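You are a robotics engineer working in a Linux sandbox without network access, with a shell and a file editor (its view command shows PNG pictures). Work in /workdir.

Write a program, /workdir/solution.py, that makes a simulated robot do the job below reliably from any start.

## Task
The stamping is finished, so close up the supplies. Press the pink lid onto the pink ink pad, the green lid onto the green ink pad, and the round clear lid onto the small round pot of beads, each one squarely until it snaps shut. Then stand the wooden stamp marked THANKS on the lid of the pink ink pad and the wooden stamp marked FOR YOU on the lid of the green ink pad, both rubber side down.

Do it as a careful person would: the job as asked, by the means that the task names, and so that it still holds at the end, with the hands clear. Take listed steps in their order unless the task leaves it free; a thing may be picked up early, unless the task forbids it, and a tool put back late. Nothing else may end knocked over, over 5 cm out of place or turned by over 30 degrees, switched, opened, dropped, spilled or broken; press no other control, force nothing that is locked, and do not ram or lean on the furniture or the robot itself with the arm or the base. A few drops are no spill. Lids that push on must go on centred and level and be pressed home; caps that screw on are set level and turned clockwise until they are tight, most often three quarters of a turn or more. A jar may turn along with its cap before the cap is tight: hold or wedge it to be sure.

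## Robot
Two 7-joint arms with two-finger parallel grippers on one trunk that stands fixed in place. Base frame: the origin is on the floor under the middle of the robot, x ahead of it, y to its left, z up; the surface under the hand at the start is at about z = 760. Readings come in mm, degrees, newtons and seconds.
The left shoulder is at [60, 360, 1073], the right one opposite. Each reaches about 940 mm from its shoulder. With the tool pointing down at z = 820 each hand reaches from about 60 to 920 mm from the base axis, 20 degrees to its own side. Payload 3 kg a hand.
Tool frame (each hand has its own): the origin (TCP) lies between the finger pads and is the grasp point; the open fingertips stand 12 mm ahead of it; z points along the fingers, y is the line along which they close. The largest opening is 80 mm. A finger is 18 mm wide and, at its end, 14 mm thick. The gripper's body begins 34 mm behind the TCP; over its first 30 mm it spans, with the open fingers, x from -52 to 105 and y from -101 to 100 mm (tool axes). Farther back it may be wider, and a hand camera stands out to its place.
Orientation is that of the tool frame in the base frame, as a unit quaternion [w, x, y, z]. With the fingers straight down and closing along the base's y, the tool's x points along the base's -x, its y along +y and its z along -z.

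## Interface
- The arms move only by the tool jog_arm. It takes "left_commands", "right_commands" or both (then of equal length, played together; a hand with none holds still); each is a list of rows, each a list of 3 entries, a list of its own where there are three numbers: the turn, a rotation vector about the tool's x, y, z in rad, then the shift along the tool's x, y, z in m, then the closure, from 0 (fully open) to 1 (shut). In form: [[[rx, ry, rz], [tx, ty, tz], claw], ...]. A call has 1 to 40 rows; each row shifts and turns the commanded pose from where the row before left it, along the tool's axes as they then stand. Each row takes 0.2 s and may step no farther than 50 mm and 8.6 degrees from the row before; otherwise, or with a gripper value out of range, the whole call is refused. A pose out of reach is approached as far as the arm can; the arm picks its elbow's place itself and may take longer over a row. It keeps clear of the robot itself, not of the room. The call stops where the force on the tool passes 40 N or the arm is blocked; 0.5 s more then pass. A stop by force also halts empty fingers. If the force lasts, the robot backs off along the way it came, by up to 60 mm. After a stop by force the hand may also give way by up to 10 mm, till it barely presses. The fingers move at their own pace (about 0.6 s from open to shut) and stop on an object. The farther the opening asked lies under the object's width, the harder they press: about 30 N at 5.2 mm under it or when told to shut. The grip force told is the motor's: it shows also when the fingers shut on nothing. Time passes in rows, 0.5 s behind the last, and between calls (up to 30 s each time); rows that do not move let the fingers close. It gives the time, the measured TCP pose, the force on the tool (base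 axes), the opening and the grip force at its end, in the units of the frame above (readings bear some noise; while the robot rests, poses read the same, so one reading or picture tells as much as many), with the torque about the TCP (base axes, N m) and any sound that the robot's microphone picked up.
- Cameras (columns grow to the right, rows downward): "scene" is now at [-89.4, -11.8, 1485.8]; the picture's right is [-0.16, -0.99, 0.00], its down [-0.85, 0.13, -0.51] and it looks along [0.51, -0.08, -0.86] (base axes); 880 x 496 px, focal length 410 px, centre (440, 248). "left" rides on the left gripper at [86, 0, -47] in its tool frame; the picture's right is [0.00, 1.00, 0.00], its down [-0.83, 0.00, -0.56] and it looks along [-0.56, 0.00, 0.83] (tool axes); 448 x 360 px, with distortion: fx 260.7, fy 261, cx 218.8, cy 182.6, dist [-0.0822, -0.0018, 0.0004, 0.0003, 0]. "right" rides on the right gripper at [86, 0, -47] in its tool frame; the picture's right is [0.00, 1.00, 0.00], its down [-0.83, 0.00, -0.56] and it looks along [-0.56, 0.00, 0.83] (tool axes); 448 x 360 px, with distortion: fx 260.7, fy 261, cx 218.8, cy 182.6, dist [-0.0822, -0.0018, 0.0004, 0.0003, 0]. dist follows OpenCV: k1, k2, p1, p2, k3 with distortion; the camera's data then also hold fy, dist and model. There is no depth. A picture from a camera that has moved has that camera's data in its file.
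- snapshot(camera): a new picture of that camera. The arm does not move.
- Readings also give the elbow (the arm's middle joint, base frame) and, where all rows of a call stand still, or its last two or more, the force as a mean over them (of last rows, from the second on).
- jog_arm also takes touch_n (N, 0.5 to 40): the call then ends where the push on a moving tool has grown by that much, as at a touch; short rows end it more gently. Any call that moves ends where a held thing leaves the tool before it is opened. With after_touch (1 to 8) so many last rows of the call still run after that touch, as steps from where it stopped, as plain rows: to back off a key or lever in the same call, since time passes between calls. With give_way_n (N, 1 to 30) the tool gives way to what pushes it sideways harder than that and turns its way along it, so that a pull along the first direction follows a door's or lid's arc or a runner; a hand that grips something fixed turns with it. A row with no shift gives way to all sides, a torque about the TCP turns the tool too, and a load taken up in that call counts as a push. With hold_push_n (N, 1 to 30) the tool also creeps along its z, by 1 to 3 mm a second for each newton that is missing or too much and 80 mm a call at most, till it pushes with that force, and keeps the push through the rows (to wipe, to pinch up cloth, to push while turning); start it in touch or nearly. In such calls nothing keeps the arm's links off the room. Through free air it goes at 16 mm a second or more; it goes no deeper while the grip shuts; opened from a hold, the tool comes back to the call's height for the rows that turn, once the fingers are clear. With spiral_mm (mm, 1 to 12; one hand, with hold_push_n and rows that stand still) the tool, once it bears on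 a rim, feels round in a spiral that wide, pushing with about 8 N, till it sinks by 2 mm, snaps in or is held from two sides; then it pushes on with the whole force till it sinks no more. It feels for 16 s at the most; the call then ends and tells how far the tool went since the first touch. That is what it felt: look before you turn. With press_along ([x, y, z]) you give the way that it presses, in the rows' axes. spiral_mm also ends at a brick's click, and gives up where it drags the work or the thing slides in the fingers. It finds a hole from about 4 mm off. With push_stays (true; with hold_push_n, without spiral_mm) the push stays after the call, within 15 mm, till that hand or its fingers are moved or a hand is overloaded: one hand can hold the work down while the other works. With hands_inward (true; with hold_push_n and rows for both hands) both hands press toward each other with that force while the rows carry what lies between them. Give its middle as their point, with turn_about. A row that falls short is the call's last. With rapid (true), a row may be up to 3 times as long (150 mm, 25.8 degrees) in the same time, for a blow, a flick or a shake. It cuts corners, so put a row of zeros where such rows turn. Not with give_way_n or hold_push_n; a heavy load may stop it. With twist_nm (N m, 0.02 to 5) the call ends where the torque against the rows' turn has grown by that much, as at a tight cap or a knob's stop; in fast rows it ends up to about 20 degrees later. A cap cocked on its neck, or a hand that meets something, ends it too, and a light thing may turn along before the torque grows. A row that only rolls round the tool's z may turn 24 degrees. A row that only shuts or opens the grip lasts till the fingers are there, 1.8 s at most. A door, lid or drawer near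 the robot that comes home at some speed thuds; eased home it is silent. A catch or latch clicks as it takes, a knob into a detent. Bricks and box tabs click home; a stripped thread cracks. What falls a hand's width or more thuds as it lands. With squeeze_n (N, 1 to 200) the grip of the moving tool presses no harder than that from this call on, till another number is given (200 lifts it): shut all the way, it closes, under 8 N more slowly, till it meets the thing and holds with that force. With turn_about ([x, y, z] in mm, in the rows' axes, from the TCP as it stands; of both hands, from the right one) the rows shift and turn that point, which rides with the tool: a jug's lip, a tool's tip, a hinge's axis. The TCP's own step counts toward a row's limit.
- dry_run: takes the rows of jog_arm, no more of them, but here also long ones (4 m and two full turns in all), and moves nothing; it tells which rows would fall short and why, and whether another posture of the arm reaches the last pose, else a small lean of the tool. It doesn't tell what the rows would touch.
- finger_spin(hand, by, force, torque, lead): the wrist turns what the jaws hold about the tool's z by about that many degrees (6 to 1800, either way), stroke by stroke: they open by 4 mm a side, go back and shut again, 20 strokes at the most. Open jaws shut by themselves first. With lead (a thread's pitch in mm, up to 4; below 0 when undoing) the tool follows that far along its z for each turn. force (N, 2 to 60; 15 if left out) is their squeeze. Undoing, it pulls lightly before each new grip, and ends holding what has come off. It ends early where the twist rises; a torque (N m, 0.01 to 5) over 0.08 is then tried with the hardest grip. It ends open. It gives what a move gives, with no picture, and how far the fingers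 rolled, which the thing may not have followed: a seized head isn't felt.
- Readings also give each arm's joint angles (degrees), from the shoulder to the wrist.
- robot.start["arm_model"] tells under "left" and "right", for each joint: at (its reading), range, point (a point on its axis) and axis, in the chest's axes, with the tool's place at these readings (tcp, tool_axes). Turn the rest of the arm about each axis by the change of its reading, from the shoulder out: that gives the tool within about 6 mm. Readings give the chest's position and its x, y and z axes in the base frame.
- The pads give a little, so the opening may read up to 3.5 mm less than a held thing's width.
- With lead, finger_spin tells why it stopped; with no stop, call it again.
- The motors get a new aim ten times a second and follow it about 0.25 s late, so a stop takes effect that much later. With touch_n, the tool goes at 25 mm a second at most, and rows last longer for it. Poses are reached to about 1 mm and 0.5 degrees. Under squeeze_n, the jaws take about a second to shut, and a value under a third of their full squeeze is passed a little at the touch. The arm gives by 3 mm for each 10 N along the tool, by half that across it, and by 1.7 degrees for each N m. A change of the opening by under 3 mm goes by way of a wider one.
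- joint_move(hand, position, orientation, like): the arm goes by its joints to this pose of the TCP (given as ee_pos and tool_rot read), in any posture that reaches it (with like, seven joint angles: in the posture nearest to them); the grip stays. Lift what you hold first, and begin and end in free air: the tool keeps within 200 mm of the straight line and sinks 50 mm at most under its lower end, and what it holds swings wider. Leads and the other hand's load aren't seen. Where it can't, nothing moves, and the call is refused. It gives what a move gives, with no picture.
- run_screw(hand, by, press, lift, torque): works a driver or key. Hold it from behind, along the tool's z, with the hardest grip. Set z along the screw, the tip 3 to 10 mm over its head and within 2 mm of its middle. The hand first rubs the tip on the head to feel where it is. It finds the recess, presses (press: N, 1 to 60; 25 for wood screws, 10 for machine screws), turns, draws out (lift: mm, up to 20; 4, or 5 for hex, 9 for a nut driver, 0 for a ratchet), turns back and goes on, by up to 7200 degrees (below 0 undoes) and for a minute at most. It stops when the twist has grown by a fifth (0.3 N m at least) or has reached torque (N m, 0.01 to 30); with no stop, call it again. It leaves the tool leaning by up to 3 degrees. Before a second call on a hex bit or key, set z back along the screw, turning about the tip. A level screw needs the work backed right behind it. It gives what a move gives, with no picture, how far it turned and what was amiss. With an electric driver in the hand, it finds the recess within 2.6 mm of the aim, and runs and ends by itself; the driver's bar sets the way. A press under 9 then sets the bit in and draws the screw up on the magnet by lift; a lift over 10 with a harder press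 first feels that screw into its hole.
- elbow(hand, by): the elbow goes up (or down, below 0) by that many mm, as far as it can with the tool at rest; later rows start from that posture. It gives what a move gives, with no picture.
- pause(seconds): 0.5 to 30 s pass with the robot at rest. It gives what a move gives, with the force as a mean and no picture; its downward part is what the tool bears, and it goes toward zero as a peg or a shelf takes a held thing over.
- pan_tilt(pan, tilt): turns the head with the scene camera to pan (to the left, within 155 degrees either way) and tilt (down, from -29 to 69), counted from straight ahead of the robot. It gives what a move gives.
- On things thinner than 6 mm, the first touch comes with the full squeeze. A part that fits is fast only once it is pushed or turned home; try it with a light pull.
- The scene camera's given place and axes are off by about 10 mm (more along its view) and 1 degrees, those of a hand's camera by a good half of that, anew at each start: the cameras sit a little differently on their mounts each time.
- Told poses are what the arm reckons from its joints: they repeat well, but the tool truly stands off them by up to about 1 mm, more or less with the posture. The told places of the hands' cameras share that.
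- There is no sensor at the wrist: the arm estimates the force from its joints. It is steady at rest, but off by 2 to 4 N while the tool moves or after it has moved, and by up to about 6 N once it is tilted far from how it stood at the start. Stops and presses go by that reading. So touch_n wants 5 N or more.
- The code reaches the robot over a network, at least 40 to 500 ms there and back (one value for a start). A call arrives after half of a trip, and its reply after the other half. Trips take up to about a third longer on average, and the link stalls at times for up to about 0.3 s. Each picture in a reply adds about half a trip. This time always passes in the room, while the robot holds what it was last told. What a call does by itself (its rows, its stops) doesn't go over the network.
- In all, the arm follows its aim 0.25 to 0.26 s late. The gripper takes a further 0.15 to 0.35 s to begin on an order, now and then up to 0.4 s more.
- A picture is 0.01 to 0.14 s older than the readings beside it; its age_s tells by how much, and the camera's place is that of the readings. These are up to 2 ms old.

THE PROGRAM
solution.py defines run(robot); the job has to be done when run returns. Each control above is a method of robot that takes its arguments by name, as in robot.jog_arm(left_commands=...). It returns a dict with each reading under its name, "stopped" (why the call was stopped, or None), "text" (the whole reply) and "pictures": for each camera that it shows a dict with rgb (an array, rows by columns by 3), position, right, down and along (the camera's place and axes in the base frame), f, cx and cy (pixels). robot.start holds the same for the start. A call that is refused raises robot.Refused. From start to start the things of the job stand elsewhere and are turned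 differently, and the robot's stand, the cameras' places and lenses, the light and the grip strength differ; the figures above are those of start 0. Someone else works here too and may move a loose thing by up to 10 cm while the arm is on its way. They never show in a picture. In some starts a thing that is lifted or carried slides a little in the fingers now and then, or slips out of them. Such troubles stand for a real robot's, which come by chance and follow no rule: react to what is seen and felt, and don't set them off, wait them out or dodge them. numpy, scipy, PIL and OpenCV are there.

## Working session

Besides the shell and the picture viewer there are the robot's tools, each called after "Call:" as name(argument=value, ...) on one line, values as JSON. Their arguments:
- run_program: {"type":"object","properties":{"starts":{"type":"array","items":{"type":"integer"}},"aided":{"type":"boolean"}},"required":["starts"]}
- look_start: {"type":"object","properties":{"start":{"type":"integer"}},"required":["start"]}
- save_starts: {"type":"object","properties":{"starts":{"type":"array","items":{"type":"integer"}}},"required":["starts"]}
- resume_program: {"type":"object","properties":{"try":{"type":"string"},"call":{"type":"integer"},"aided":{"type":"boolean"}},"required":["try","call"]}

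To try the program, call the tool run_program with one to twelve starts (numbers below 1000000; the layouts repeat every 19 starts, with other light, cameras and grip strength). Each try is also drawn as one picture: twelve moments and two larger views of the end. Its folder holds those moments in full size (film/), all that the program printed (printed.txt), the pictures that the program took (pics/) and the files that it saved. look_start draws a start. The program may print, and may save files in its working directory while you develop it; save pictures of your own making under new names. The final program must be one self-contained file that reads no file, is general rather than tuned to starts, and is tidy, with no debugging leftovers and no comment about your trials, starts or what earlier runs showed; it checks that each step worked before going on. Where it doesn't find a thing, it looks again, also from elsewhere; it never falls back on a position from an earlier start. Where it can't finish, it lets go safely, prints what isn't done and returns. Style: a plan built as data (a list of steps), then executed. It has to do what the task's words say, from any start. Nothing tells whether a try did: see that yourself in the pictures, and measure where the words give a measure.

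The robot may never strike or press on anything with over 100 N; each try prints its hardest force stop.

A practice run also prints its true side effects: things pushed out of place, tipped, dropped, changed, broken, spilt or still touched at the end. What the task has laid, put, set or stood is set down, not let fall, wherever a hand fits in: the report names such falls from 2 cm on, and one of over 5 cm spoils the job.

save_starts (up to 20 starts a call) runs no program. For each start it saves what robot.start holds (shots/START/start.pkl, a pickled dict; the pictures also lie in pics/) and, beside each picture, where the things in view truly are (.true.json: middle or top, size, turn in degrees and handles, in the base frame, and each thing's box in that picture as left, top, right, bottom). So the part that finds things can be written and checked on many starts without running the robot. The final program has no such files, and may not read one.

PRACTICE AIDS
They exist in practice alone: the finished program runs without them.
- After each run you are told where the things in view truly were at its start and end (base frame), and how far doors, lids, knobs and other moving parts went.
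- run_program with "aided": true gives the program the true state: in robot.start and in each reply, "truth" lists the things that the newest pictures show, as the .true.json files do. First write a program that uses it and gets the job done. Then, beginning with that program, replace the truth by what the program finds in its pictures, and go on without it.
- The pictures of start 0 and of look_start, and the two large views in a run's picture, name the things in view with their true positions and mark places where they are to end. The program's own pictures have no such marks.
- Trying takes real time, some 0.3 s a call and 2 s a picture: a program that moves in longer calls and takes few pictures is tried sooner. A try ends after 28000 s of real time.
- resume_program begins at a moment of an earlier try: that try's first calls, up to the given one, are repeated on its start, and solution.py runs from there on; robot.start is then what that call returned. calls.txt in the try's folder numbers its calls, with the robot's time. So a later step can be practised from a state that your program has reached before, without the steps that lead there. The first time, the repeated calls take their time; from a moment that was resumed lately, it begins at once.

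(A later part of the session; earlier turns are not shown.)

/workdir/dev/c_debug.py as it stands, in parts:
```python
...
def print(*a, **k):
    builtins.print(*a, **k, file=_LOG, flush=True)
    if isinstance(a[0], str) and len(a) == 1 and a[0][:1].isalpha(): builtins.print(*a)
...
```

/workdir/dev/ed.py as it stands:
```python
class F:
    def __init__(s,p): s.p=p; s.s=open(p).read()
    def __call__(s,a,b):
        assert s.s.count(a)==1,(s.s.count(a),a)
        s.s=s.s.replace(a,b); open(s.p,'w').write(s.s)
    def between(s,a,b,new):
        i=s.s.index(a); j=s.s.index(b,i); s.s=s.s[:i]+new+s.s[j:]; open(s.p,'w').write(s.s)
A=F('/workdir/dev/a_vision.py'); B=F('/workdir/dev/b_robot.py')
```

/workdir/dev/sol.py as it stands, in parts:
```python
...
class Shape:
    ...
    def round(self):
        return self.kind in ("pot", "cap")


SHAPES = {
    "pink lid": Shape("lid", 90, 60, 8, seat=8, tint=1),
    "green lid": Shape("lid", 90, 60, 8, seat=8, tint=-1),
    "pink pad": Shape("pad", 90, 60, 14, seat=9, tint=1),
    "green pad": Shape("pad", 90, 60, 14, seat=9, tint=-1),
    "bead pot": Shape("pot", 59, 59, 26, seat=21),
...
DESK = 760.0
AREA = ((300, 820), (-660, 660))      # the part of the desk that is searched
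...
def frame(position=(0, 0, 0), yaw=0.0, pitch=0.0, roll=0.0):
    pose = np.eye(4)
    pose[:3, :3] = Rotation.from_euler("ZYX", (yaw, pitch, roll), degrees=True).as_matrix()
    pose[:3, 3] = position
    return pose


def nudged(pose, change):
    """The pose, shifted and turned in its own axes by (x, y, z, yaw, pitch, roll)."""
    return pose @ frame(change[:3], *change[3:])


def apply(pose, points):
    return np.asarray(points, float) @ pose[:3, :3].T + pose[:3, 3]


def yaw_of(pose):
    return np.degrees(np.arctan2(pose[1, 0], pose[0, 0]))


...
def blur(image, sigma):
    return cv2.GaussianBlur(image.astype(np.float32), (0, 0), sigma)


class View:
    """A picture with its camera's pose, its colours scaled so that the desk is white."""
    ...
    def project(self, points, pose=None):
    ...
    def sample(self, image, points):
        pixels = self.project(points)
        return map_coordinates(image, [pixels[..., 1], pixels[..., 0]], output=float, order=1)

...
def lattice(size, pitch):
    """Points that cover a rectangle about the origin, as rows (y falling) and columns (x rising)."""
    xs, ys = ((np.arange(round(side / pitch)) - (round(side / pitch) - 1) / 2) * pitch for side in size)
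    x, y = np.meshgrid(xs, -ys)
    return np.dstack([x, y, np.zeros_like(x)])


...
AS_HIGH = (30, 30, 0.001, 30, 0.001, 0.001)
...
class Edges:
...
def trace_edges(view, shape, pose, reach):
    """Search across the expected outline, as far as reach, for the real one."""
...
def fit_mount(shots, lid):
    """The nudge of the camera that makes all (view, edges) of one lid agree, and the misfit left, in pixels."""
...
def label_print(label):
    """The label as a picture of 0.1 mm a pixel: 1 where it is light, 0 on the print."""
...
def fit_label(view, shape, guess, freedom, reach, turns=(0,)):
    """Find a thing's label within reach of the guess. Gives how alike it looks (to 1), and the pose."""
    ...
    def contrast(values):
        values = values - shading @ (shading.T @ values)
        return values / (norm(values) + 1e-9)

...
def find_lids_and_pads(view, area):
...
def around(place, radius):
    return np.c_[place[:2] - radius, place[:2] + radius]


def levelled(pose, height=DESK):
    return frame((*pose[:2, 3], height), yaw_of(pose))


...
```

Call:
run_program(starts=[110,111,112,113,114,115,116,117,118,119])

```text
start 110: the program ran to its end; ended at 915 s after 415 calls; force stops 0; side effects: none; picture: runs/018_start110/film.png
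truly, at the start (base frame, mm): ink pad middle [574.0, -29.0, 767.0], turned -6.0 degrees; ink pad middle [456.0, -180.0, 767.0], turned 22.0 degrees; bead pot middle [575.0, 489.0, 773.0], turned 96.0 degrees; rubber stamp middle [547.0, -347.0, 773.0], turned -108.0 degrees; ink pad lid middle [480.0, 100.0, 764.0], turned -90.0 degrees; rubber stamp middle [630.0, -271.0, 773.0], turned -52.0 degrees; ink pad lid middle [480.0, -60.0, 764.0], turned -90.0 degrees; powdered tag middle [705.0, -325.0, 761.0], turned -85.0 degrees; bead pot lid middle [477.0, 250.0, 763.0], turned -90.0 degrees; peach paper sheet middle [745.0, -100.0, 760.0], its own corners [[667.0, 2.0, 761.0], [675.0, -208.0, 760.0], [823.0, -202.0, 760.0], [815.0, 8.0, 760.0]], 100% lying open; heat tile middle [750.0, -460.0, 763.0], turned -90.0 degrees; glue stick middle [890.0, -230.0, 808.0], turned -90.0 degrees; flowered gift box lid middle [739.0, 388.0, 784.0], turned to -0.0 degrees (shut 0.0, open 135.0); bone folder middle [779.0, 194.0, 768.0], turned -148.0 degrees; flowered gift box middle [741.0, 388.0, 774.0], turned -79.0 degrees
truly, at the end (base frame, mm): ink pad middle [573.0, -29.0, 767.0], turned -6.0 degrees; ink pad middle [457.0, -179.0, 767.0], turned 22.0 degrees; bead pot middle [578.0, 488.0, 773.0], turned 97.0 degrees; rubber stamp middle [575.0, -29.0, 790.0], turned 174.0 degrees; ink pad lid middle [573.0, -29.0, 773.0], turned -6.0 degrees; rubber stamp middle [458.0, -179.0, 790.0], turned -158.0 degrees; ink pad lid middle [457.0, -179.0, 773.0], turned -158.0 degrees; bead pot lid middle [575.0, 488.0, 784.0], turned -91.0 degrees; chipboard tag middle [715.0, 700.0, 761.0], turned -82.0 degrees; chipboard tag middle [790.0, 710.0, 761.0], turned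 -96.0 degrees; heat tile middle [750.0, -460.0, 763.0], turned -90.0 degrees; score board middle [750.0, 904.0, 767.0], turned -90.0 degrees; flowered gift box lid middle [739.0, 388.0, 784.0], turned to -0.0 degrees (shut 0.0, open 135.0); flowered gift box middle [741.0, 388.0, 774.0], turned -79.0 degrees; chipboard tag middle [865.0, 690.0, 761.0], turned -78.0 degrees; ribbon middle [800.0, 437.0, 771.0], its own corners [[770.0, 452.0, 776.0], [770.0, 452.0, 767.0], [781.0, 407.0, 767.0], [780.0, 407.0, 776.0]], 13% lying open
truly, parts that move: flowered gift box lid turns from 0 (shut) to 135 (open) degrees: -0 at the start, -0 to -0 on the way, -0 at the end; top small drawer cabinet drawer slides from 0 (shut) to 315 (open) mm: 0 at the start, 0 to 0 on the way, 0 at the end; second small drawer cabinet drawer slides from 0 (shut) to 315 (open) mm: 0 at the start, 0 to 0 on the way, 0 at the end
THANKS stamp: it slipped out of the fingers
THANKS stamp: it slipped out of the fingers
THANKS stamp: it slipped out of the fingers
THANKS stamp: it slipped out of the fingers
All three lids are shut and both stamps stand on their pads.

start 111: the program ran to its end; ended at 470 s after 243 calls; force stops 0; side effects: none; picture: runs/018_start111/film.png
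truly, at the start (base frame, mm): ink pad middle [582.0, 42.0, 767.0], turned 13.0 degrees; ink pad middle [591.0, -368.0, 767.0], turned -6.0 degrees; bead pot middle [485.0, 329.0, 773.0], turned -160.0 degrees; rubber stamp middle [582.0, -504.0, 773.0], turned 53.0 degrees; ink pad lid middle [480.0, 0.0, 764.0], turned -90.0 degrees; rubber stamp middle [438.0, -428.0, 773.0], turned -162.0 degrees; ink pad lid middle [480.0, -160.0, 764.0], turned -90.0 degrees; bead pot lid middle [477.0, 150.0, 763.0], turned -90.0 degrees; powdered tag middle [705.0, -425.0, 761.0], turned -85.0 degrees; flowered gift box lid middle [739.0, 288.0, 784.0], turned to -0.0 degrees (shut 0.0, open 135.0); bone folder middle [779.0, 94.0, 768.0], turned -148.0 degrees; flowered gift box middle [741.0, 288.0, 774.0], turned -79.0 degrees; ball stylus middle [809.0, 68.0, 770.0], turned -164.0 degrees; heat tile middle [750.0, -560.0, 763.0], turned -90.0 degrees; grid pad middle [820.0, 202.0, 762.0], turned -90.0 degrees; paper piercer middle [832.0, 234.0, 770.0], turned -64.0 degrees
truly, at the end (base frame, mm): ink pad middle [583.0, 42.0, 767.0], turned 13.0 degrees; ink pad middle [591.0, -368.0, 767.0], turned -6.0 degrees; bead pot middle [485.0, 328.0, 773.0], turned -161.0 degrees; rubber stamp middle [582.0, 42.0, 790.0], turned 13.0 degrees; ink pad lid middle [583.0, 42.0, 773.0], turned -167.0 degrees; rubber stamp middle [591.0, -368.0, 790.0], turned 174.0 degrees; ink pad lid middle [591.0, -368.0, 773.0], turned 174.0 degrees; chipboard tag middle [715.0, 600.0, 761.0], turned -82.0 degrees; heat tile middle [750.0, -560.0, 763.0], turned -90.0 degrees; score board middle [750.0, 804.0, 767.0], turned -90.0 degrees; chipboard tag middle [790.0, 610.0, 761.0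], turned -96.0 degrees; powdered tag middle [705.0, -425.0, 761.0], turned -85.0 degrees; bead pot lid middle [483.0, 326.0, 784.0], turned -55.0 degrees; chipboard tag middle [865.0, 590.0, 761.0], turned -78.0 degrees; chipboard tag middle [890.0, 730.0, 761.0], turned -94.0 degrees
truly, parts that move: flowered gift box lid turns from 0 (shut) to 135 (open) degrees: -0 at the start, -0 to -0 on the way, -0 at the end; top small drawer cabinet drawer slides from 0 (shut) to 315 (open) mm: 0 at the start, 0 to 0 on the way, 0 at the end; second small drawer cabinet drawer slides from 0 (shut) to 315 (open) mm: 0 at the start, 0 to 0 on the way, 0 at the end
clear lid: it slipped out of the fingers
All three lids are shut and both stamps stand on their pads.

start 112: the program ran to its end; ended at 512 s after 213 calls; force stops 0; side effects: none; picture: runs/018_start112/film.png
truly, at the start (base frame, mm): ink pad middle [541.0, 70.0, 767.0], turned 19.0 degrees; ink pad middle [553.0, -72.0, 767.0], turned -23.0 degrees; bead pot middle [463.0, 341.0, 773.0], turned 35.0 degrees; rubber stamp middle [428.0, -313.0, 773.0], turned -96.0 degrees; ink pad lid middle [430.0, 100.0, 764.0], turned -90.0 degrees; rubber stamp middle [433.0, -146.0, 773.0], turned -149.0 degrees; ink pad lid middle [430.0, -60.0, 764.0], turned -90.0 degrees; peach paper sheet middle [695.0, -100.0, 760.0], its own corners [[617.0, 2.0, 761.0], [625.0, -208.0, 760.0], [773.0, -202.0, 760.0], [765.0, 7.0, 760.0]], 100% lying open; flowered gift box lid middle [689.0, 388.0, 784.0], turned to -0.0 degrees (shut 0.0, open 135.0); powdered tag middle [655.0, -325.0, 761.0], turned -85.0 degrees; flowered gift box middle [691.0, 388.0, 774.0], turned -79.0 degrees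; bone folder middle [729.0, 193.0, 768.0], turned -148.0 degrees; grid pad middle [770.0, 302.0, 762.0], turned -90.0 degrees; paper piercer middle [782.0, 334.0, 770.0], turned -64.0 degrees; ribbon middle [750.0, 437.0, 771.0], its own corners [[720.0, 452.0, 776.0], [720.0, 452.0, 767.0], [731.0, 407.0, 767.0], [730.0, 407.0, 776.0]], 13% lying open; peach ribbon spool middle [752.0, 437.0, 771.0], turned -90.0 degrees
truly, at the end (base frame, mm): ink pad middle [542.0, 70.0, 767.0], turned 19.0 degrees; ink pad middle [553.0, -72.0, 767.0], turned -23.0 degrees; bead pot middle [464.0, 341.0, 773.0], turned 35.0 degrees; rubber stamp middle [541.0, 68.0, 790.0], turned -161.0 degrees; ink pad lid middle [542.0, 70.0, 773.0], turned -161.0 degrees; rubber stamp middle [551.0, -71.0, 790.0], turned 157.0 degrees; ink pad lid middle [553.0, -72.0, 773.0], turned -23.0 degrees; chipboard tag middle [665.0, 700.0, 761.0], turned -82.0 degrees; chipboard tag middle [740.0, 710.0, 761.0], turned -96.0 degrees; heat tile middle [700.0, -460.0, 763.0], turned -90.0 degrees; chipboard tag middle [815.0, 690.0, 761.0], turned -78.0 degrees; score board middle [700.0, 904.0, 767.0], turned -90.0 degrees; flowered gift box lid middle [689.0, 388.0, 784.0], turned to -0.0 degrees (shut 0.0, open 135.0); bead pot lid middle [461.0, 339.0, 784.0], turned -60.0 degrees; peach ribbon spool middle [752.0, 437.0, 771.0], turned -90.0 degrees; flowered gift box middle [691.0, 388.0, 774.0], turned -79.0 degrees
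truly, parts that move: flowered gift box lid turns from 0 (shut) to 135 (open) degrees: -0 at the start, -0 to -0 on the way, -0 at the end; top small drawer cabinet drawer slides from 0 (shut) to 315 (open) mm: 0 at the start, 0 to 0 on the way, 0 at the end; second small drawer cabinet drawer slides from 0 (shut) to 315 (open) mm: 0 at the start, 0 to 0 on the way, 0 at the end
All three lids are shut and both stamps stand on their pads.

start 113: the program ran to its end; ended at 527 s after 231 calls; force stops 0; side effects: none; picture: runs/018_start113/film.png
truly, at the start (base frame, mm): ink pad middle [531.0, 124.0, 767.0], turned -33.0 degrees; ink pad middle [532.0, -95.0, 767.0], turned -174.0 degrees; bead pot middle [490.0, 347.0, 773.0], turned -54.0 degrees; rubber stamp middle [442.0, -342.0, 773.0], turned -149.0 degrees; ink pad lid middle [430.0, 100.0, 764.0], turned -90.0 degrees; rubber stamp middle [498.0, -192.0, 773.0], turned 13.0 degrees; ink pad lid middle [430.0, -60.0, 764.0], turned -90.0 degrees; bead pot lid middle [427.0, 250.0, 763.0], turned -90.0 degrees; flowered gift box lid middle [689.0, 388.0, 784.0], turned to -0.0 degrees (shut 0.0, open 135.0); flowered gift box middle [691.0, 388.0, 774.0], turned -79.0 degrees; bone folder middle [729.0, 193.0, 768.0], turned -148.0 degrees; powdered tag middle [655.0, -325.0, 761.0], turned -85.0 degrees; peach paper sheet middle [695.0, -100.0, 760.0], its own corners [[617.0, 2.0, 761.0], [625.0, -208.0, 760.0], [773.0, -202.0, 760.0], [765.0, 7.0, 760.0]], 100% lying open; grid pad middle [770.0, 302.0, 762.0], turned -90.0 degrees; ball stylus middle [759.0, 168.0, 770.0], turned -164.0 degrees; paper piercer middle [782.0, 334.0, 770.0], turned -64.0 degrees
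truly, at the end (base frame, mm): ink pad middle [531.0, 124.0, 767.0], turned -33.0 degrees; ink pad middle [532.0, -95.0, 767.0], turned -174.0 degrees; bead pot middle [491.0, 347.0, 773.0], turned -54.0 degrees; rubber stamp middle [532.0, 124.0, 790.0], turned -33.0 degrees; ink pad lid middle [531.0, 124.0, 773.0], turned -33.0 degrees; rubber stamp middle [532.0, -95.0, 790.0], turned 5.0 degrees; ink pad lid middle [532.0, -95.0, 773.0], turned -174.0 degrees; chipboard tag middle [665.0, 700.0, 761.0], turned -82.0 degrees; chipboard tag middle [740.0, 710.0, 761.0], turned -96.0 degrees; heat tile middle [700.0, -460.0, 763.0], turned -90.0 degrees; bead pot lid middle [488.0, 347.0, 784.0], turned -89.0 degrees; chipboard tag middle [815.0, 690.0, 761.0], turned -78.0 degrees; score board middle [700.0, 904.0, 767.0], turned -90.0 degrees; flowered gift box lid middle [689.0, 388.0, 784.0], turned to -0.0 degrees (shut 0.0, open 135.0); peach ribbon spool middle [752.0, 437.0, 771.0], turned -90.0 degrees; flowered gift box middle [691.0, 388.0, 774.0], turned -79.0 degrees
truly, parts that move: flowered gift box lid turns from 0 (shut) to 135 (open) degrees: -0 at the start, -0 to -0 on the way, -0 at the end; top small drawer cabinet drawer slides from 0 (shut) to 315 (open) mm: 0 at the start, 0 to 0 on the way, 0 at the end; second small drawer cabinet drawer slides from 0 (shut) to 315 (open) mm: 0 at the start, 0 to 0 on the way, 0 at the end
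FOR YOU stamp: the FOR YOU stamp is no longer where it was
FOR YOU stamp: the FOR YOU stamp is no longer where it was
All three lids are shut and both stamps stand on their pads.

start 114: the program ran to its end; ended at 403 s after 205 calls; force stops 0; side effects: none; picture: runs/018_start114/film.png
truly, at the start (base frame, mm): ink pad middle [621.0, -133.0, 767.0], turned 100.0 degrees; ink pad middle [557.0, -291.0, 767.0], turned -139.0 degrees; bead pot middle [577.0, 336.0, 773.0], turned -51.0 degrees; rubber stamp middle [421.0, -357.0, 773.0], turned -92.0 degrees; ink pad lid middle [480.0, 100.0, 764.0], turned -90.0 degrees; rubber stamp middle [434.0, -245.0, 773.0], turned 161.0 degrees; ink pad lid middle [480.0, -60.0, 764.0], turned -90.0 degrees; bead pot lid middle [477.0, 250.0, 763.0], turned -90.0 degrees; powdered tag middle [705.0, -325.0, 761.0], turned -85.0 degrees; bone folder middle [779.0, 193.0, 768.0], turned -148.0 degrees; ball stylus middle [809.0, 168.0, 770.0], turned -164.0 degrees; heat tile middle [750.0, -460.0, 763.0], turned -90.0 degrees; flowered gift box lid middle [739.0, 388.0, 784.0], turned to -0.0 degrees (shut 0.0, open 135.0); flowered gift box middle [741.0, 388.0, 774.0], turned -79.0 degrees; grid pad middle [820.0, 302.0, 762.0], turned -90.0 degrees; tape runner middle [885.0, 122.0, 773.0], turned 6.0 degrees
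truly, at the end (base frame, mm): ink pad middle [623.0, -134.0, 767.0], turned 100.0 degrees; ink pad middle [557.0, -291.0, 767.0], turned -138.0 degrees; bead pot middle [577.0, 336.0, 773.0], turned -51.0 degrees; rubber stamp middle [622.0, -134.0, 790.0], turned -79.0 degrees; ink pad lid middle [623.0, -134.0, 773.0], turned -79.0 degrees; rubber stamp middle [555.0, -291.0, 790.0], turned -138.0 degrees; ink pad lid middle [557.0, -291.0, 773.0], turned -139.0 degrees; chipboard tag middle [715.0, 700.0, 761.0], turned -82.0 degrees; chipboard tag middle [790.0, 710.0, 761.0], turned -96.0 degrees; heat tile middle [750.0, -460.0, 763.0], turned -90.0 degrees; bead pot lid middle [574.0, 336.0, 784.0], turned -90.0 degrees; flowered gift box lid middle [739.0, 388.0, 784.0], turned to -0.0 degrees (shut 0.0, open 135.0); score board middle [750.0, 904.0, 767.0], turned -90.0 degrees; flowered gift box middle [741.0, 388.0, 774.0], turned -79.0 degrees; chipboard tag middle [865.0, 690.0, 761.0], turned -78.0 degrees; peach ribbon spool middle [802.0, 437.0, 771.0], turned -90.0 degrees
truly, parts that move: flowered gift box lid turns from 0 (shut) to 135 (open) degrees: -0 at the start, -0 to -0 on the way, -0 at the end; top small drawer cabinet drawer slides from 0 (shut) to 315 (open) mm: 0 at the start, 0 to 0 on the way, 0 at the end; second small drawer cabinet drawer slides from 0 (shut) to 315 (open) mm: 0 at the start, 0 to 0 on the way, 0 at the end
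All three lids are shut and both stamps stand on their pads.

start 115: the program ran to its end; ended at 492 s after 239 calls; force stops 0; side effects: none; picture: runs/018_start115/film.png
truly, at the start (base frame, mm): ink pad middle [631.0, 72.0, 767.0], turned 76.0 degrees; ink pad middle [581.0, -132.0, 767.0], turned 172.0 degrees; bead pot middle [568.0, 277.0, 773.0], turned 141.0 degrees; rubber stamp middle [459.0, -288.0, 773.0], turned 11.0 degrees; ink pad lid middle [480.0, 50.0, 764.0], turned -90.0 degrees; rubber stamp middle [595.0, -413.0, 773.0], turned 9.0 degrees; ink pad lid middle [480.0, -110.0, 764.0], turned -90.0 degrees; bead pot lid middle [477.0, 200.0, 763.0], turned -90.0 degrees; powdered tag middle [705.0, -375.0, 761.0], turned -85.0 degrees; peach paper sheet middle [745.0, -150.0, 760.0], its own corners [[667.0, -48.0, 761.0], [675.0, -258.0, 760.0], [823.0, -253.0, 760.0], [815.0, -43.0, 760.0]], 100% lying open; flowered gift box lid middle [739.0, 338.0, 784.0], turned to -0.0 degrees (shut 0.0, open 135.0); flowered gift box middle [741.0, 338.0, 774.0], turned -79.0 degrees; bone folder middle [779.0, 143.0, 768.0], turned -148.0 degrees; glue stick middle [890.0, -280.0, 808.0], turned -90.0 degrees; grid pad middle [820.0, 252.0, 762.0], turned -90.0 degrees; ball stylus middle [809.0, 118.0, 770.0], turned -164.0 degrees
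truly, at the end (base frame, mm): ink pad middle [631.0, 73.0, 767.0], turned 76.0 degrees; ink pad middle [582.0, -131.0, 767.0], turned 172.0 degrees; bead pot middle [568.0, 276.0, 773.0], turned 141.0 degrees; rubber stamp middle [631.0, 74.0, 790.0], turned 76.0 degrees; ink pad lid middle [631.0, 73.0, 773.0], turned -104.0 degrees; rubber stamp middle [582.0, -133.0, 790.0], turned -9.0 degrees; ink pad lid middle [582.0, -131.0, 773.0], turned 172.0 degrees; chipboard tag middle [715.0, 650.0, 761.0], turned -82.0 degrees; heat tile middle [750.0, -510.0, 763.0], turned -90.0 degrees; chipboard tag middle [790.0, 660.0, 761.0], turned -96.0 degrees; score board middle [750.0, 854.0, 767.0], turned -90.0 degrees; powdered tag middle [705.0, -375.0, 761.0], turned -85.0 degrees; chipboard tag middle [865.0, 640.0, 761.0], turned -78.0 degrees; bead pot lid middle [566.0, 275.0, 784.0], turned -60.0 degrees; flowered gift box lid middle [739.0, 338.0, 784.0], turned to -0.0 degrees (shut 0.0, open 135.0)
truly, parts that move: flowered gift box lid turns from 0 (shut) to 135 (open) degrees: -0 at the start, -0 to -0 on the way, -0 at the end; top small drawer cabinet drawer slides from 0 (shut) to 315 (open) mm: 0 at the start, 0 to 0 on the way, 0 at the end; second small drawer cabinet drawer slides from 0 (shut) to 315 (open) mm: 0 at the start, 0 to 0 on the way, 0 at the end
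FOR YOU stamp: the FOR YOU stamp is no longer where it was
FOR YOU stamp: the FOR YOU stamp is no longer where it was
FOR YOU stamp: the FOR YOU stamp is no longer where it was
All three lids are shut and both stamps stand on their pads.

start 116: the program ran to its end; ended at 519 s after 248 calls; force stops 0; side effects: none; picture: runs/018_start116/film.png
truly, at the start (base frame, mm): ink pad middle [634.0, 42.0, 767.0], turned -19.0 degrees; ink pad middle [539.0, -295.0, 767.0], turned 29.0 degrees; bead pot middle [673.0, 160.0, 773.0], turned -47.0 degrees; rubber stamp middle [682.0, -374.0, 773.0], turned 169.0 degrees; ink pad lid middle [530.0, 0.0, 764.0], turned -90.0 degrees; rubber stamp middle [664.0, -252.0, 773.0], turned -176.0 degrees; ink pad lid middle [530.0, -160.0, 764.0], turned -90.0 degrees; bead pot lid middle [527.0, 150.0, 763.0], turned -90.0 degrees; flowered gift box lid middle [789.0, 287.0, 784.0], turned to -0.0 degrees (shut 0.0, open 135.0); bone folder middle [829.0, 93.0, 768.0], turned -148.0 degrees; flowered gift box middle [791.0, 288.0, 774.0], turned -79.0 degrees; ball stylus middle [859.0, 68.0, 770.0], turned -164.0 degrees; powdered tag middle [755.0, -425.0, 761.0], turned -85.0 degrees; grid pad middle [870.0, 202.0, 762.0], turned -90.0 degrees; peach paper sheet middle [795.0, -200.0, 760.0], its own corners [[717.0, -98.0, 761.0], [725.0, -308.0, 760.0], [873.0, -303.0, 760.0], [865.0, -93.0, 760.0]], 100% lying open; paper piercer middle [882.0, 234.0, 770.0], turned -64.0 degrees
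truly, at the end (base frame, mm): ink pad middle [634.0, 41.0, 767.0], turned -19.0 degrees; ink pad middle [539.0, -295.0, 767.0], turned 29.0 degrees; bead pot middle [672.0, 160.0, 773.0], turned -48.0 degrees; rubber stamp middle [636.0, 41.0, 790.0], turned 161.0 degrees; ink pad lid middle [634.0, 41.0, 773.0], turned -19.0 degrees; rubber stamp middle [540.0, -295.0, 790.0], turned 30.0 degrees; ink pad lid middle [539.0, -295.0, 773.0], turned -150.0 degrees; chipboard tag middle [765.0, 600.0, 761.0], turned -82.0 degrees; heat tile middle [800.0, -560.0, 763.0], turned -90.0 degrees; score board middle [800.0, 804.0, 767.0], turned -90.0 degrees; chipboard tag middle [840.0, 610.0, 761.0], turned -96.0 degrees; powdered tag middle [755.0, -425.0, 761.0], turned -85.0 degrees
truly, parts that move: flowered gift box lid turns from 0 (shut) to 135 (open) degrees: -0 at the start, -0 to -0 on the way, -0 at the end; top small drawer cabinet drawer slides from 0 (shut) to 315 (open) mm: 0 at the start, 0 to 0 on the way, 0 at the end; second small drawer cabinet drawer slides from 0 (shut) to 315 (open) mm: 0 at the start, 0 to 0 on the way, 0 at the end; lilac gift box lid turns from 0 (shut) to 135 (open) degrees: -0 at the start, -0 to -0 on the way, -0 at the end
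THANKS stamp: the THANKS stamp is no longer where it was
FOR YOU stamp: the FOR YOU stamp is no longer where it was
FOR YOU stamp: the FOR YOU stamp is no longer where it was
FOR YOU stamp: the FOR YOU stamp is no longer where it was
All three lids are shut and both stamps stand on their pads.

start 117: the program ran to its end; ended at 433 s after 211 calls; force stops 0; side effects: none; picture: runs/018_start117/film.png
truly, at the start (base frame, mm): ink pad middle [599.0, 228.0, 767.0], turned 145.0 degrees; ink pad middle [448.0, -191.0, 767.0], turned -73.0 degrees; bead pot middle [557.0, 416.0, 773.0], turned -35.0 degrees; rubber stamp middle [579.0, -158.0, 773.0], turned 110.0 degrees; ink pad lid middle [480.0, 100.0, 764.0], turned -90.0 degrees; rubber stamp middle [567.0, -293.0, 773.0], turned -167.0 degrees; ink pad lid middle [480.0, -60.0, 764.0], turned -90.0 degrees; bead pot lid middle [477.0, 250.0, 763.0], turned -90.0 degrees; flowered gift box lid middle [739.0, 388.0, 784.0], turned to -0.0 degrees (shut 0.0, open 135.0); flowered gift box middle [741.0, 388.0, 774.0], turned -79.0 degrees; bone folder middle [779.0, 194.0, 768.0], turned -148.0 degrees; peach paper sheet middle [745.0, -100.0, 760.0], its own corners [[667.0, 2.0, 761.0], [675.0, -208.0, 760.0], [823.0, -202.0, 760.0], [815.0, 8.0, 760.0]], 100% lying open; powdered tag middle [705.0, -325.0, 761.0], turned -85.0 degrees; grid pad middle [820.0, 302.0, 762.0], turned -90.0 degrees; ball stylus middle [809.0, 168.0, 770.0], turned -164.0 degrees; peach ribbon spool middle [802.0, 437.0, 771.0], turned -90.0 degrees
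truly, at the end (base frame, mm): ink pad middle [599.0, 228.0, 767.0], turned 145.0 degrees; ink pad middle [449.0, -191.0, 767.0], turned -73.0 degrees; bead pot middle [558.0, 415.0, 773.0], turned -35.0 degrees; rubber stamp middle [600.0, 228.0, 790.0], turned 145.0 degrees; ink pad lid middle [599.0, 228.0, 773.0], turned -35.0 degrees; rubber stamp middle [449.0, -191.0, 790.0], turned -72.0 degrees; ink pad lid middle [449.0, -191.0, 773.0], turned -72.0 degrees; chipboard tag middle [715.0, 700.0, 761.0], turned -82.0 degrees; bead pot lid middle [555.0, 415.0, 784.0], turned -89.0 degrees; chipboard tag middle [790.0, 710.0, 761.0], turned -96.0 degrees; heat tile middle [750.0, -460.0, 763.0], turned -90.0 degrees; score board middle [750.0, 904.0, 767.0], turned -90.0 degrees; flowered gift box lid middle [739.0, 388.0, 784.0], turned to -0.0 degrees (shut 0.0, open 135.0); flowered gift box middle [741.0, 388.0, 774.0], turned -79.0 degrees; chipboard tag middle [865.0, 690.0, 761.0], turned -78.0 degrees; peach ribbon spool middle [802.0, 437.0, 771.0], turned -90.0 degrees
truly, parts that move: flowered gift box lid turns from 0 (shut) to 135 (open) degrees: -0 at the start, -0 to -0 on the way, -0 at the end; top small drawer cabinet drawer slides from 0 (shut) to 315 (open) mm: 0 at the start, 0 to 0 on the way, 0 at the end; second small drawer cabinet drawer slides from 0 (shut) to 315 (open) mm: 0 at the start, 0 to 0 on the way, 0 at the end
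All three lids are shut and both stamps stand on their pads.

start 118: the program ran to its end; ended at 450 s after 211 calls; force stops 0; side effects: none; picture: runs/018_start118/film.png
truly, at the start (base frame, mm): ink pad middle [569.0, 108.0, 767.0], turned -93.0 degrees; ink pad middle [541.0, -17.0, 767.0], turned 180.0 degrees; bead pot middle [572.0, 326.0, 773.0], turned 122.0 degrees; rubber stamp middle [371.0, -147.0, 773.0], turned 56.0 degrees; ink pad lid middle [430.0, 100.0, 764.0], turned -90.0 degrees; rubber stamp middle [440.0, -420.0, 773.0], turned 160.0 degrees; ink pad lid middle [430.0, -60.0, 764.0], turned -90.0 degrees; powdered tag middle [655.0, -325.0, 761.0], turned -85.0 degrees; bead pot lid middle [427.0, 250.0, 763.0], turned -90.0 degrees; flowered gift box lid middle [689.0, 388.0, 784.0], turned to -0.0 degrees (shut 0.0, open 135.0); bone folder middle [729.0, 194.0, 768.0], turned -148.0 degrees; flowered gift box middle [691.0, 388.0, 774.0], turned -79.0 degrees; peach paper sheet middle [695.0, -100.0, 760.0], its own corners [[617.0, 2.0, 761.0], [625.0, -208.0, 760.0], [773.0, -202.0, 760.0], [765.0, 8.0, 760.0]], 100% lying open; glue stick middle [840.0, -230.0, 808.0], turned -90.0 degrees; ball stylus middle [759.0, 168.0, 770.0], turned -164.0 degrees; grid pad middle [770.0, 302.0, 762.0], turned -90.0 degrees
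truly, at the end (base frame, mm): ink pad middle [570.0, 108.0, 767.0], turned -93.0 degrees; ink pad middle [540.0, -17.0, 767.0], turned 180.0 degrees; bead pot middle [572.0, 327.0, 773.0], turned 122.0 degrees; rubber stamp middle [571.0, 106.0, 790.0], turned 87.0 degrees; ink pad lid middle [570.0, 108.0, 773.0], turned -93.0 degrees; rubber stamp middle [541.0, -17.0, 790.0], turned 179.0 degrees; ink pad lid middle [540.0, -17.0, 773.0], turned 180.0 degrees; chipboard tag middle [665.0, 700.0, 761.0], turned -82.0 degrees; chipboard tag middle [740.0, 710.0, 761.0], turned -96.0 degrees; heat tile middle [700.0, -460.0, 763.0], turned -90.0 degrees; chipboard tag middle [815.0, 690.0, 761.0], turned -78.0 degrees; score board middle [700.0, 904.0, 767.0], turned -90.0 degrees; flowered gift box lid middle [689.0, 388.0, 784.0], turned to -0.0 degrees (shut 0.0, open 135.0); peach ribbon spool middle [752.0, 437.0, 771.0], turned -90.0 degrees; flowered gift box middle [691.0, 388.0, 774.0], turned -79.0 degrees; bead pot lid middle [569.0, 327.0, 784.0], turned -90.0 degrees
truly, parts that move: flowered gift box lid turns from 0 (shut) to 135 (open) degrees: -0 at the start, -0 to -0 on the way, -0 at the end; top small drawer cabinet drawer slides from 0 (shut) to 315 (open) mm: 0 at the start, 0 to 0 on the way, 0 at the end; second small drawer cabinet drawer slides from 0 (shut) to 315 (open) mm: 0 at the start, 0 to 0 on the way, 0 at the end
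All three lids are shut and both stamps stand on their pads.

start 119: the program ran to its end; ended at 501 s after 233 calls; force stops 0; side effects: none; picture: runs/018_start119/film.png
truly, at the start (base frame, mm): ink pad middle [526.0, 124.0, 767.0], turned -82.0 degrees; ink pad middle [545.0, -10.0, 767.0], turned 171.0 degrees; bead pot middle [580.0, 273.0, 773.0], turned 15.0 degrees; rubber stamp middle [515.0, -381.0, 773.0], turned -18.0 degrees; ink pad lid middle [430.0, 100.0, 764.0], turned -90.0 degrees; rubber stamp middle [575.0, -285.0, 773.0], turned 63.0 degrees; ink pad lid middle [430.0, -60.0, 764.0], turned -90.0 degrees; bead pot lid middle [427.0, 250.0, 763.0], turned -90.0 degrees; powdered tag middle [655.0, -325.0, 761.0], turned -85.0 degrees; flowered gift box lid middle [689.0, 388.0, 784.0], turned to -0.0 degrees (shut 0.0, open 135.0); bone folder middle [729.0, 193.0, 768.0], turned -148.0 degrees; flowered gift box middle [691.0, 388.0, 774.0], turned -79.0 degrees; ball stylus middle [759.0, 168.0, 770.0], turned -164.0 degrees; grid pad middle [770.0, 302.0, 762.0], turned -90.0 degrees; heat tile middle [700.0, -460.0, 763.0], turned -90.0 degrees; paper piercer middle [782.0, 334.0, 770.0], turned -64.0 degrees
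truly, at the end (base frame, mm): ink pad middle [526.0, 124.0, 767.0], turned -83.0 degrees; ink pad middle [545.0, -10.0, 767.0], turned 171.0 degrees; bead pot middle [578.0, 272.0, 773.0], turned 12.0 degrees; rubber stamp middle [524.0, 124.0, 790.0], turned 98.0 degrees; ink pad lid middle [526.0, 124.0, 773.0], turned -82.0 degrees; rubber stamp middle [542.0, -9.0, 790.0], turned -8.0 degrees; ink pad lid middle [545.0, -10.0, 773.0], turned -9.0 degrees; chipboard tag middle [665.0, 700.0, 761.0], turned -82.0 degrees; chipboard tag middle [740.0, 710.0, 761.0], turned -96.0 degrees; heat tile middle [700.0, -460.0, 763.0], turned -90.0 degrees; chipboard tag middle [815.0, 690.0, 761.0], turned -78.0 degrees; score board middle [700.0, 904.0, 767.0], turned -90.0 degrees; flowered gift box lid middle [689.0, 388.0, 784.0], turned to -0.0 degrees (shut 0.0, open 135.0); peach ribbon spool middle [752.0, 437.0, 771.0], turned -90.0 degrees; flowered gift box middle [691.0, 388.0, 774.0], turned -79.0 degrees; powdered tag middle [655.0, -325.0, 761.0], turned -85.0 degrees
truly, parts that move: flowered gift box lid turns from 0 (shut) to 135 (open) degrees: -0 at the start, -0 to -0 on the way, -0 at the end; top small drawer cabinet drawer slides from 0 (shut) to 315 (open) mm: 0 at the start, 0 to 0 on the way, 0 at the end; second small drawer cabinet drawer slides from 0 (shut) to 315 (open) mm: 0 at the start, 0 to 0 on the way, 0 at the end
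FOR YOU stamp: the FOR YOU stamp is no longer where it was
All three lids are shut and both stamps stand on their pads.
```

```bash
cd /workdir/runs; cat 018_start115/pics/$(ls 018_start115/pics | grep json | tail -1); echo; python - <<'E'
import cv2,numpy as np,glob
rows=[]
for s,sl in ((115,slice(-22,-10)),):
    ps=sorted(p for p in glob.glob(f'018_start{s}/pics/*.png'))[sl]
    ims=[]
    for p in ps:
        im=cv2.imread(p); cv2.putText(im,p.split('/')[-1],(4,18),0,0.6,(0,0,255),2); ims.append(cv2.resize(im,None,fx=.75,fy=.75))
    rows+=[np.hstack(ims[i:i+3]) for i in range(0,12,3)]
cv2.imwrite('/tmp/m.png',np.vstack(rows))
E
```

```text
{"position": [622.3, -169.6, 908.0], "right": [-0.6649, -0.7469, -0.0018], "down": [-0.617, 0.548, 0.5648], "along": [-0.4209, 0.3767, -0.8252], "f": 260.7, "cx": 218.8, "cy": 182.6, "fy": 261.0, "dist": [-0.0822, -0.0018, 0.0004, 0.0003, 0], "model": "radial", "age_s": 0.032}
```

View /tmp/m.png

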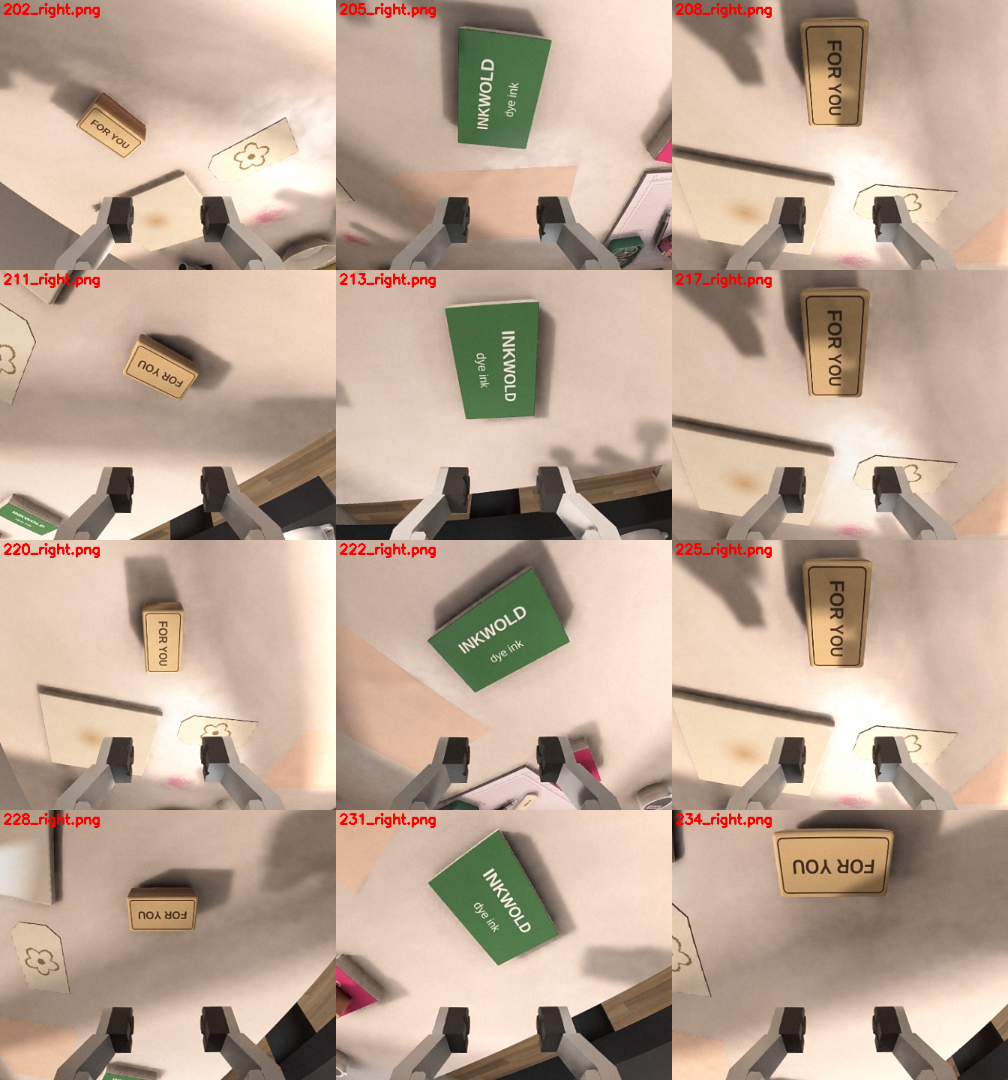

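```bash
cd /workdir/dev; nproc; cat > mk_un.py <<'E'
# calibrated views from the pictures of unaided runs
import sys,glob,json,pickle,os,cv2,numpy as np
from multiprocessing import Pool
from sol import *
def load(d):
    V=[]
    for p in sorted(glob.glob(d+'/pics/*.png')):
        b=os.path.basename(p)
        if 'scene' in b or b.startswith('000'): continue
        j=json.load(open(p[:-4]+'.json')); j['rgb']=cv2.imread(p)[...,::-1].copy()
        c=frame(j['position']); c[:3,:3]=Rotation.from_matrix(np.transpose([j['right'],j['down'],j['along']])).as_matrix()
        V.append(dict(n=int(b[:3]),pic=j,pose=c,side=b[4:-4]))
    for side,name in (('left','pink lid'),('right','green lid')):
        S=[v for v in V if v['side']==side]
        near=[v for v in S if v['pose'][2,3]<1050][1:6]
        shots=[];lid=None
        for v in near:
            view=View(v['pic'],v['pose'])
            f=[(m,p) for o,m,p in find_lids_and_pads(view,((330,640),(-280,220))) if o==name]
            if not f: continue
            p=max(f,key=itemgetter(0))[1]
            if lid is None: lid=levelled(p)
            p=p@frame(yaw=180*round((yaw_of(lid)-yaw_of(p))/180))
            shots.append((view,trace_edges(view,SHAPES[name],p,2)))
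        ch,err=fit_mount(shots,lid)
        if err>0.4 or len(shots)<5: print(d,side,len(shots),err)
        for v in S: v['pose']=nudged(v['pose'],ch)
    pickle.dump(V,open(f'/tmp/un_{d.split("start")[1]}.pkl','wb'))
Pool(4).map(load,sys.argv[1:])
E
OMP_NUM_THREADS=1 python mk_un.py ../runs/016_* ../runs/018_*
cat > lab1.py <<'E'
# seeds: every label that shows in a view, located with a lenient threshold
import sys,glob,pickle,numpy as np
from multiprocessing import Pool
from sol import *
def go(f):
    V=pickle.load(open(f,'rb')); out=[]; last={}
    for i,v in enumerate(V):
        view=View(v['pic'],v['pose']); H=v['pose'][2,3]-DESK
        ax=v['pose'][:3,2]; c=v['pose'][:2,3]+ax[:2]/-ax[2]*H*0.7
        got=set()
        if H>145:
            for fd in (find_clear_lid,find_stamps):
                for n,m,p in fd(view,AREA if H>300 else around(c,140)):
                    if n in SHAPES: last[n]=p; got.add(n); out.append((f,i,n,'far' if H>300 else 'mid',p))
        else:
            for n,p in last.items():
                px=view.project(apply(p,(0,0,SHAPES[n].height)))
                if abs(px[0]-219)<40 and 10<px[1]<200 and i>14 and p[2,3]<DESK+6: out.append((f,i,n,'close',levelled(p)))
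    return out
R=sum(Pool(4).map(go,sorted(glob.glob('/tmp/un_*.pkl'))),[])
pickle.dump(R,open('/tmp/seeds.pkl','wb')); print(Counter((r[2],r[3]) for r in R))
E
time OMP_NUM_THREADS=1 python lab1.py
```

```text
2
Counter({('clear lid', 'mid'): 239, ('clear lid', 'far'): 210, ('FOR YOU stamp', 'mid'): 166, ('THANKS stamp', 'mid'): 134, ('FOR YOU stamp', 'far'): 54, ('THANKS stamp', 'far'): 42, ('FOR YOU stamp', 'close'): 31, ('THANKS stamp', 'close'): 26, ('clear lid', 'close'): 21})
real	8m56.977s
user	16m53.603s
sys	0m17.718s
```

```bash
cd /workdir/dev; cat > lab2.py <<'E'
import sys,pickle,numpy as np,importlib
from collections import defaultdict
S=importlib.import_module(sys.argv[1] if len(sys.argv)>1 else 'sol')
R=pickle.load(open('/tmp/seeds.pkl','rb')); cache={}; T=defaultdict(list)
for f,i,n,rng,p in R:
    if f not in cache: cache={f:pickle.load(open(f,'rb'))}
    v=cache[f][i]; view=S.View(v['pic'],v['pose'])
    fr=S.AS_HIGH if rng=='close' else S.ABOUT_AS_HIGH
    l,q=S.fit_label(view,S.SHAPES[n],p,fr,12 if rng=='close' else 2,(-6,0,6))
    wrong=[S.fit_label(view,S.SHAPES[n],p@S.frame((0,2*S.SHAPES[n].label.offset,0),180),fr,2)[0]]
    if 'stamp' in n:
        o=S.SHAPES['THANKS stamp' if n[0]=='F' else 'FOR YOU stamp']
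        wrong=[S.fit_label(view,o,p,fr,2,(0,180))[0]]
    T[n,rng].append((l,l-max(wrong),f[8:11],v['n'],np.linalg.norm((q-p)[:2,3])))
for k in sorted(T):
    a=np.array([t[:2]+t[4:] for t in T[k]])
    print(k,len(a),'like',np.round(np.percentile(a[:,0],[0,10,50,90]),2),'margin',np.round(np.percentile(a[:,1],[0,10,50]),2),'d',np.round(np.percentile(a[:,2],[50,90]),2))
    if k[1]=='close': print('    ',[(round(float(t[0]),2),t[2],t[3]) for t in sorted(T[k])[:13 if k[0][0]=='F' else 4]])
E
time OMP_NUM_THREADS=1 python lab2.py
```

```text
('FOR YOU stamp', 'close') 31 like [0.14 0.59 0.77 0.81] margin [0.07 0.13 0.17] d [0.36 1.55]
     [(0.14, '107', 204), (0.16, '109', 205), (0.16, '119', 214), (0.59, '116', 227), (0.59, '116', 218), (0.59, '116', 235), (0.62, '115', 217), (0.62, '115', 208), (0.63, '115', 225), (0.69, '113', 214), (0.7, '113', 205), (0.7, '113', 225), (0.73, '111', 241)]
('FOR YOU stamp', 'far') 54 like [0.79 0.85 0.9  0.94] margin [0.05 0.08 0.09] d [0.26 1.31]
('FOR YOU stamp', 'mid') 166 like [0.79 0.81 0.84 0.88] margin [0.07 0.17 0.19] d [0.01 0.03]
('THANKS stamp', 'close') 26 like [0.14 0.77 0.85 0.87] margin [0.09 0.2  0.21] d [0.43 1.97]
     [(0.14, '102', 173), (0.71, '116', 174), (0.76, '115', 171), (0.79, '108', 181)]
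('THANKS stamp', 'far') 42 like [0.79 0.85 0.92 0.96] margin [0.08 0.09 0.11] d [0.2  0.54]
('THANKS stamp', 'mid') 134 like [0.81 0.84 0.91 0.94] margin [0.13 0.2  0.21] d [0.01 0.04]
('clear lid', 'close') 21 like [0.87 0.88 0.9  0.92] margin [0.29 0.29 0.29] d [1.34 4.55]
     [(0.87, '112', 135), (0.88, '118', 135), (0.88, '119', 134), (0.89, '108', 135)]
('clear lid', 'far') 210 like [0.79 0.87 0.93 0.96] margin [0.04 0.06 0.08] d [0.88 2.29]
('clear lid', 'mid') 239 like [0.86 0.89 0.93 0.96] margin [0.08 0.17 0.25] d [0.15 0.69]
real	1m36.532s
user	1m36.249s
sys	0m0.232s
```

```bash
cd /workdir/dev; cp sol.py sol_v1.py; cp a_vision.py a_vision_v1.py; cp b_robot.py b_robot_v1.py; python - <<'E'
from ed import *
A('''    def pixel_size(self, point):''','''    def print_at(self, point):
        """The picture with light and shadow divided out, which leaves thin dark marks as far away as the point."""
        brush = np.ones((2 * round(5 / self.pixel_size(point)) + 1,) * 2, np.uint8)
        return self.grey / (cv2.morphologyEx(blur(self.grey, 1), cv2.MORPH_CLOSE, brush) + 0.01)

    def pixel_size(self, point):''')
A('''    patch = view.sample(view.grey, apply(guess, lattice((110, 110), 0.5) + (0, 0, shape.height))).astype(np.float32)''',
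'''    image = view.print_at(guess[:3, 3])
    patch = view.sample(image, apply(guess, lattice((110, 110), 0.5) + (0, 0, shape.height))).astype(np.float32)''')
A('''contrast(view.sample(view.grey, apply(nudged(start''','''contrast(view.sample(image, apply(nudged(start''')
E
cat a_vision.py b_robot.py > sol.py; OMP_NUM_THREADS=1 python lab2.py &
python - <<'E'
import pickle,cv2,numpy as np
from sol import *
R=pickle.load(open('/tmp/seeds.pkl','rb')); rows=[]; M={}
for name in ('FOR YOU stamp','THANKS stamp'):
    acc=[]
    for f,i,n,rng,p in R:
        if n==name and rng=='close':
            v=pickle.load(open(f,'rb'))[i]; view=View(v['pic'],v['pose'])
            l,q=fit_label(view,SHAPES[n],p,AS_HIGH,12,(-6,0,6))
            if l>0.7: acc.append(view.sample(view.print_at(q[:3,3]),apply(q,lattice((47,25),0.1)+(0,0,26))))
    m=np.mean(acc,0); t=blur(label_print(SHAPES[name].label),3); M[name]=m
    mm=(m-m.min())/(m.max()-m.min())
    rows.append(np.hstack([np.dstack([mm]*3),np.dstack([t]*3),np.dstack([mm,t,t])]))
pickle.dump(M,open('/tmp/meanlab.pkl','wb'))
cv2.imwrite('/tmp/m.png',(np.vstack(rows)*255).astype(np.uint8)); print(cv2.__version__)
E
wait
```

```text
4.12.0
('FOR YOU stamp', 'close') 31 like [0.15 0.77 0.79 0.82] margin [0.05 0.17 0.19] d [0.33 1.57]
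     [(0.15, '109', 205), (0.16, '107', 204), (0.24, '119', 214), (0.77, '116', 218), (0.77, '116', 227), (0.77, '115', 217), (0.77, '116', 235), (0.77, '115', 234), (0.77, '115', 208), (0.78, '117', 205), (0.78, '113', 205), (0.78, '113', 225), (0.78, '113', 214)]
('FOR YOU stamp', 'far') 54 like [0.73 0.76 0.82 0.86] margin [0.   0.04 0.08] d [1.2  2.23]
('FOR YOU stamp', 'mid') 166 like [0.73 0.79 0.82 0.87] margin [0.06 0.16 0.19] d [0.04 0.17]
('THANKS stamp', 'close') 26 like [0.24 0.82 0.85 0.87] margin [0.19 0.2  0.21] d [0.42 1.96]
     [(0.24, '102', 173), (0.81, '108', 181), (0.82, '100', 182), (0.82, '114', 173)]
('THANKS stamp', 'far') 42 like [0.67 0.78 0.85 0.9 ] margin [0.09 0.1  0.12] d [0.8 2.8]
('THANKS stamp', 'mid') 134 like [0.79 0.83 0.9  0.93] margin [0.14 0.2  0.22] d [0.03 0.09]
('clear lid', 'close') 21 like [0.87 0.88 0.9  0.92] margin [0.28 0.29 0.29] d [1.34 4.55]
     [(0.87, '112', 135), (0.88, '118', 135), (0.88, '119', 134), (0.89, '108', 135)]
('clear lid', 'far') 210 like [0.78 0.86 0.92 0.94] margin [0.04 0.06 0.08] d [0.85 2.26]
('clear lid', 'mid') 239 like [0.86 0.89 0.93 0.96] margin [0.08 0.17 0.25] d [0.16 0.58]
```

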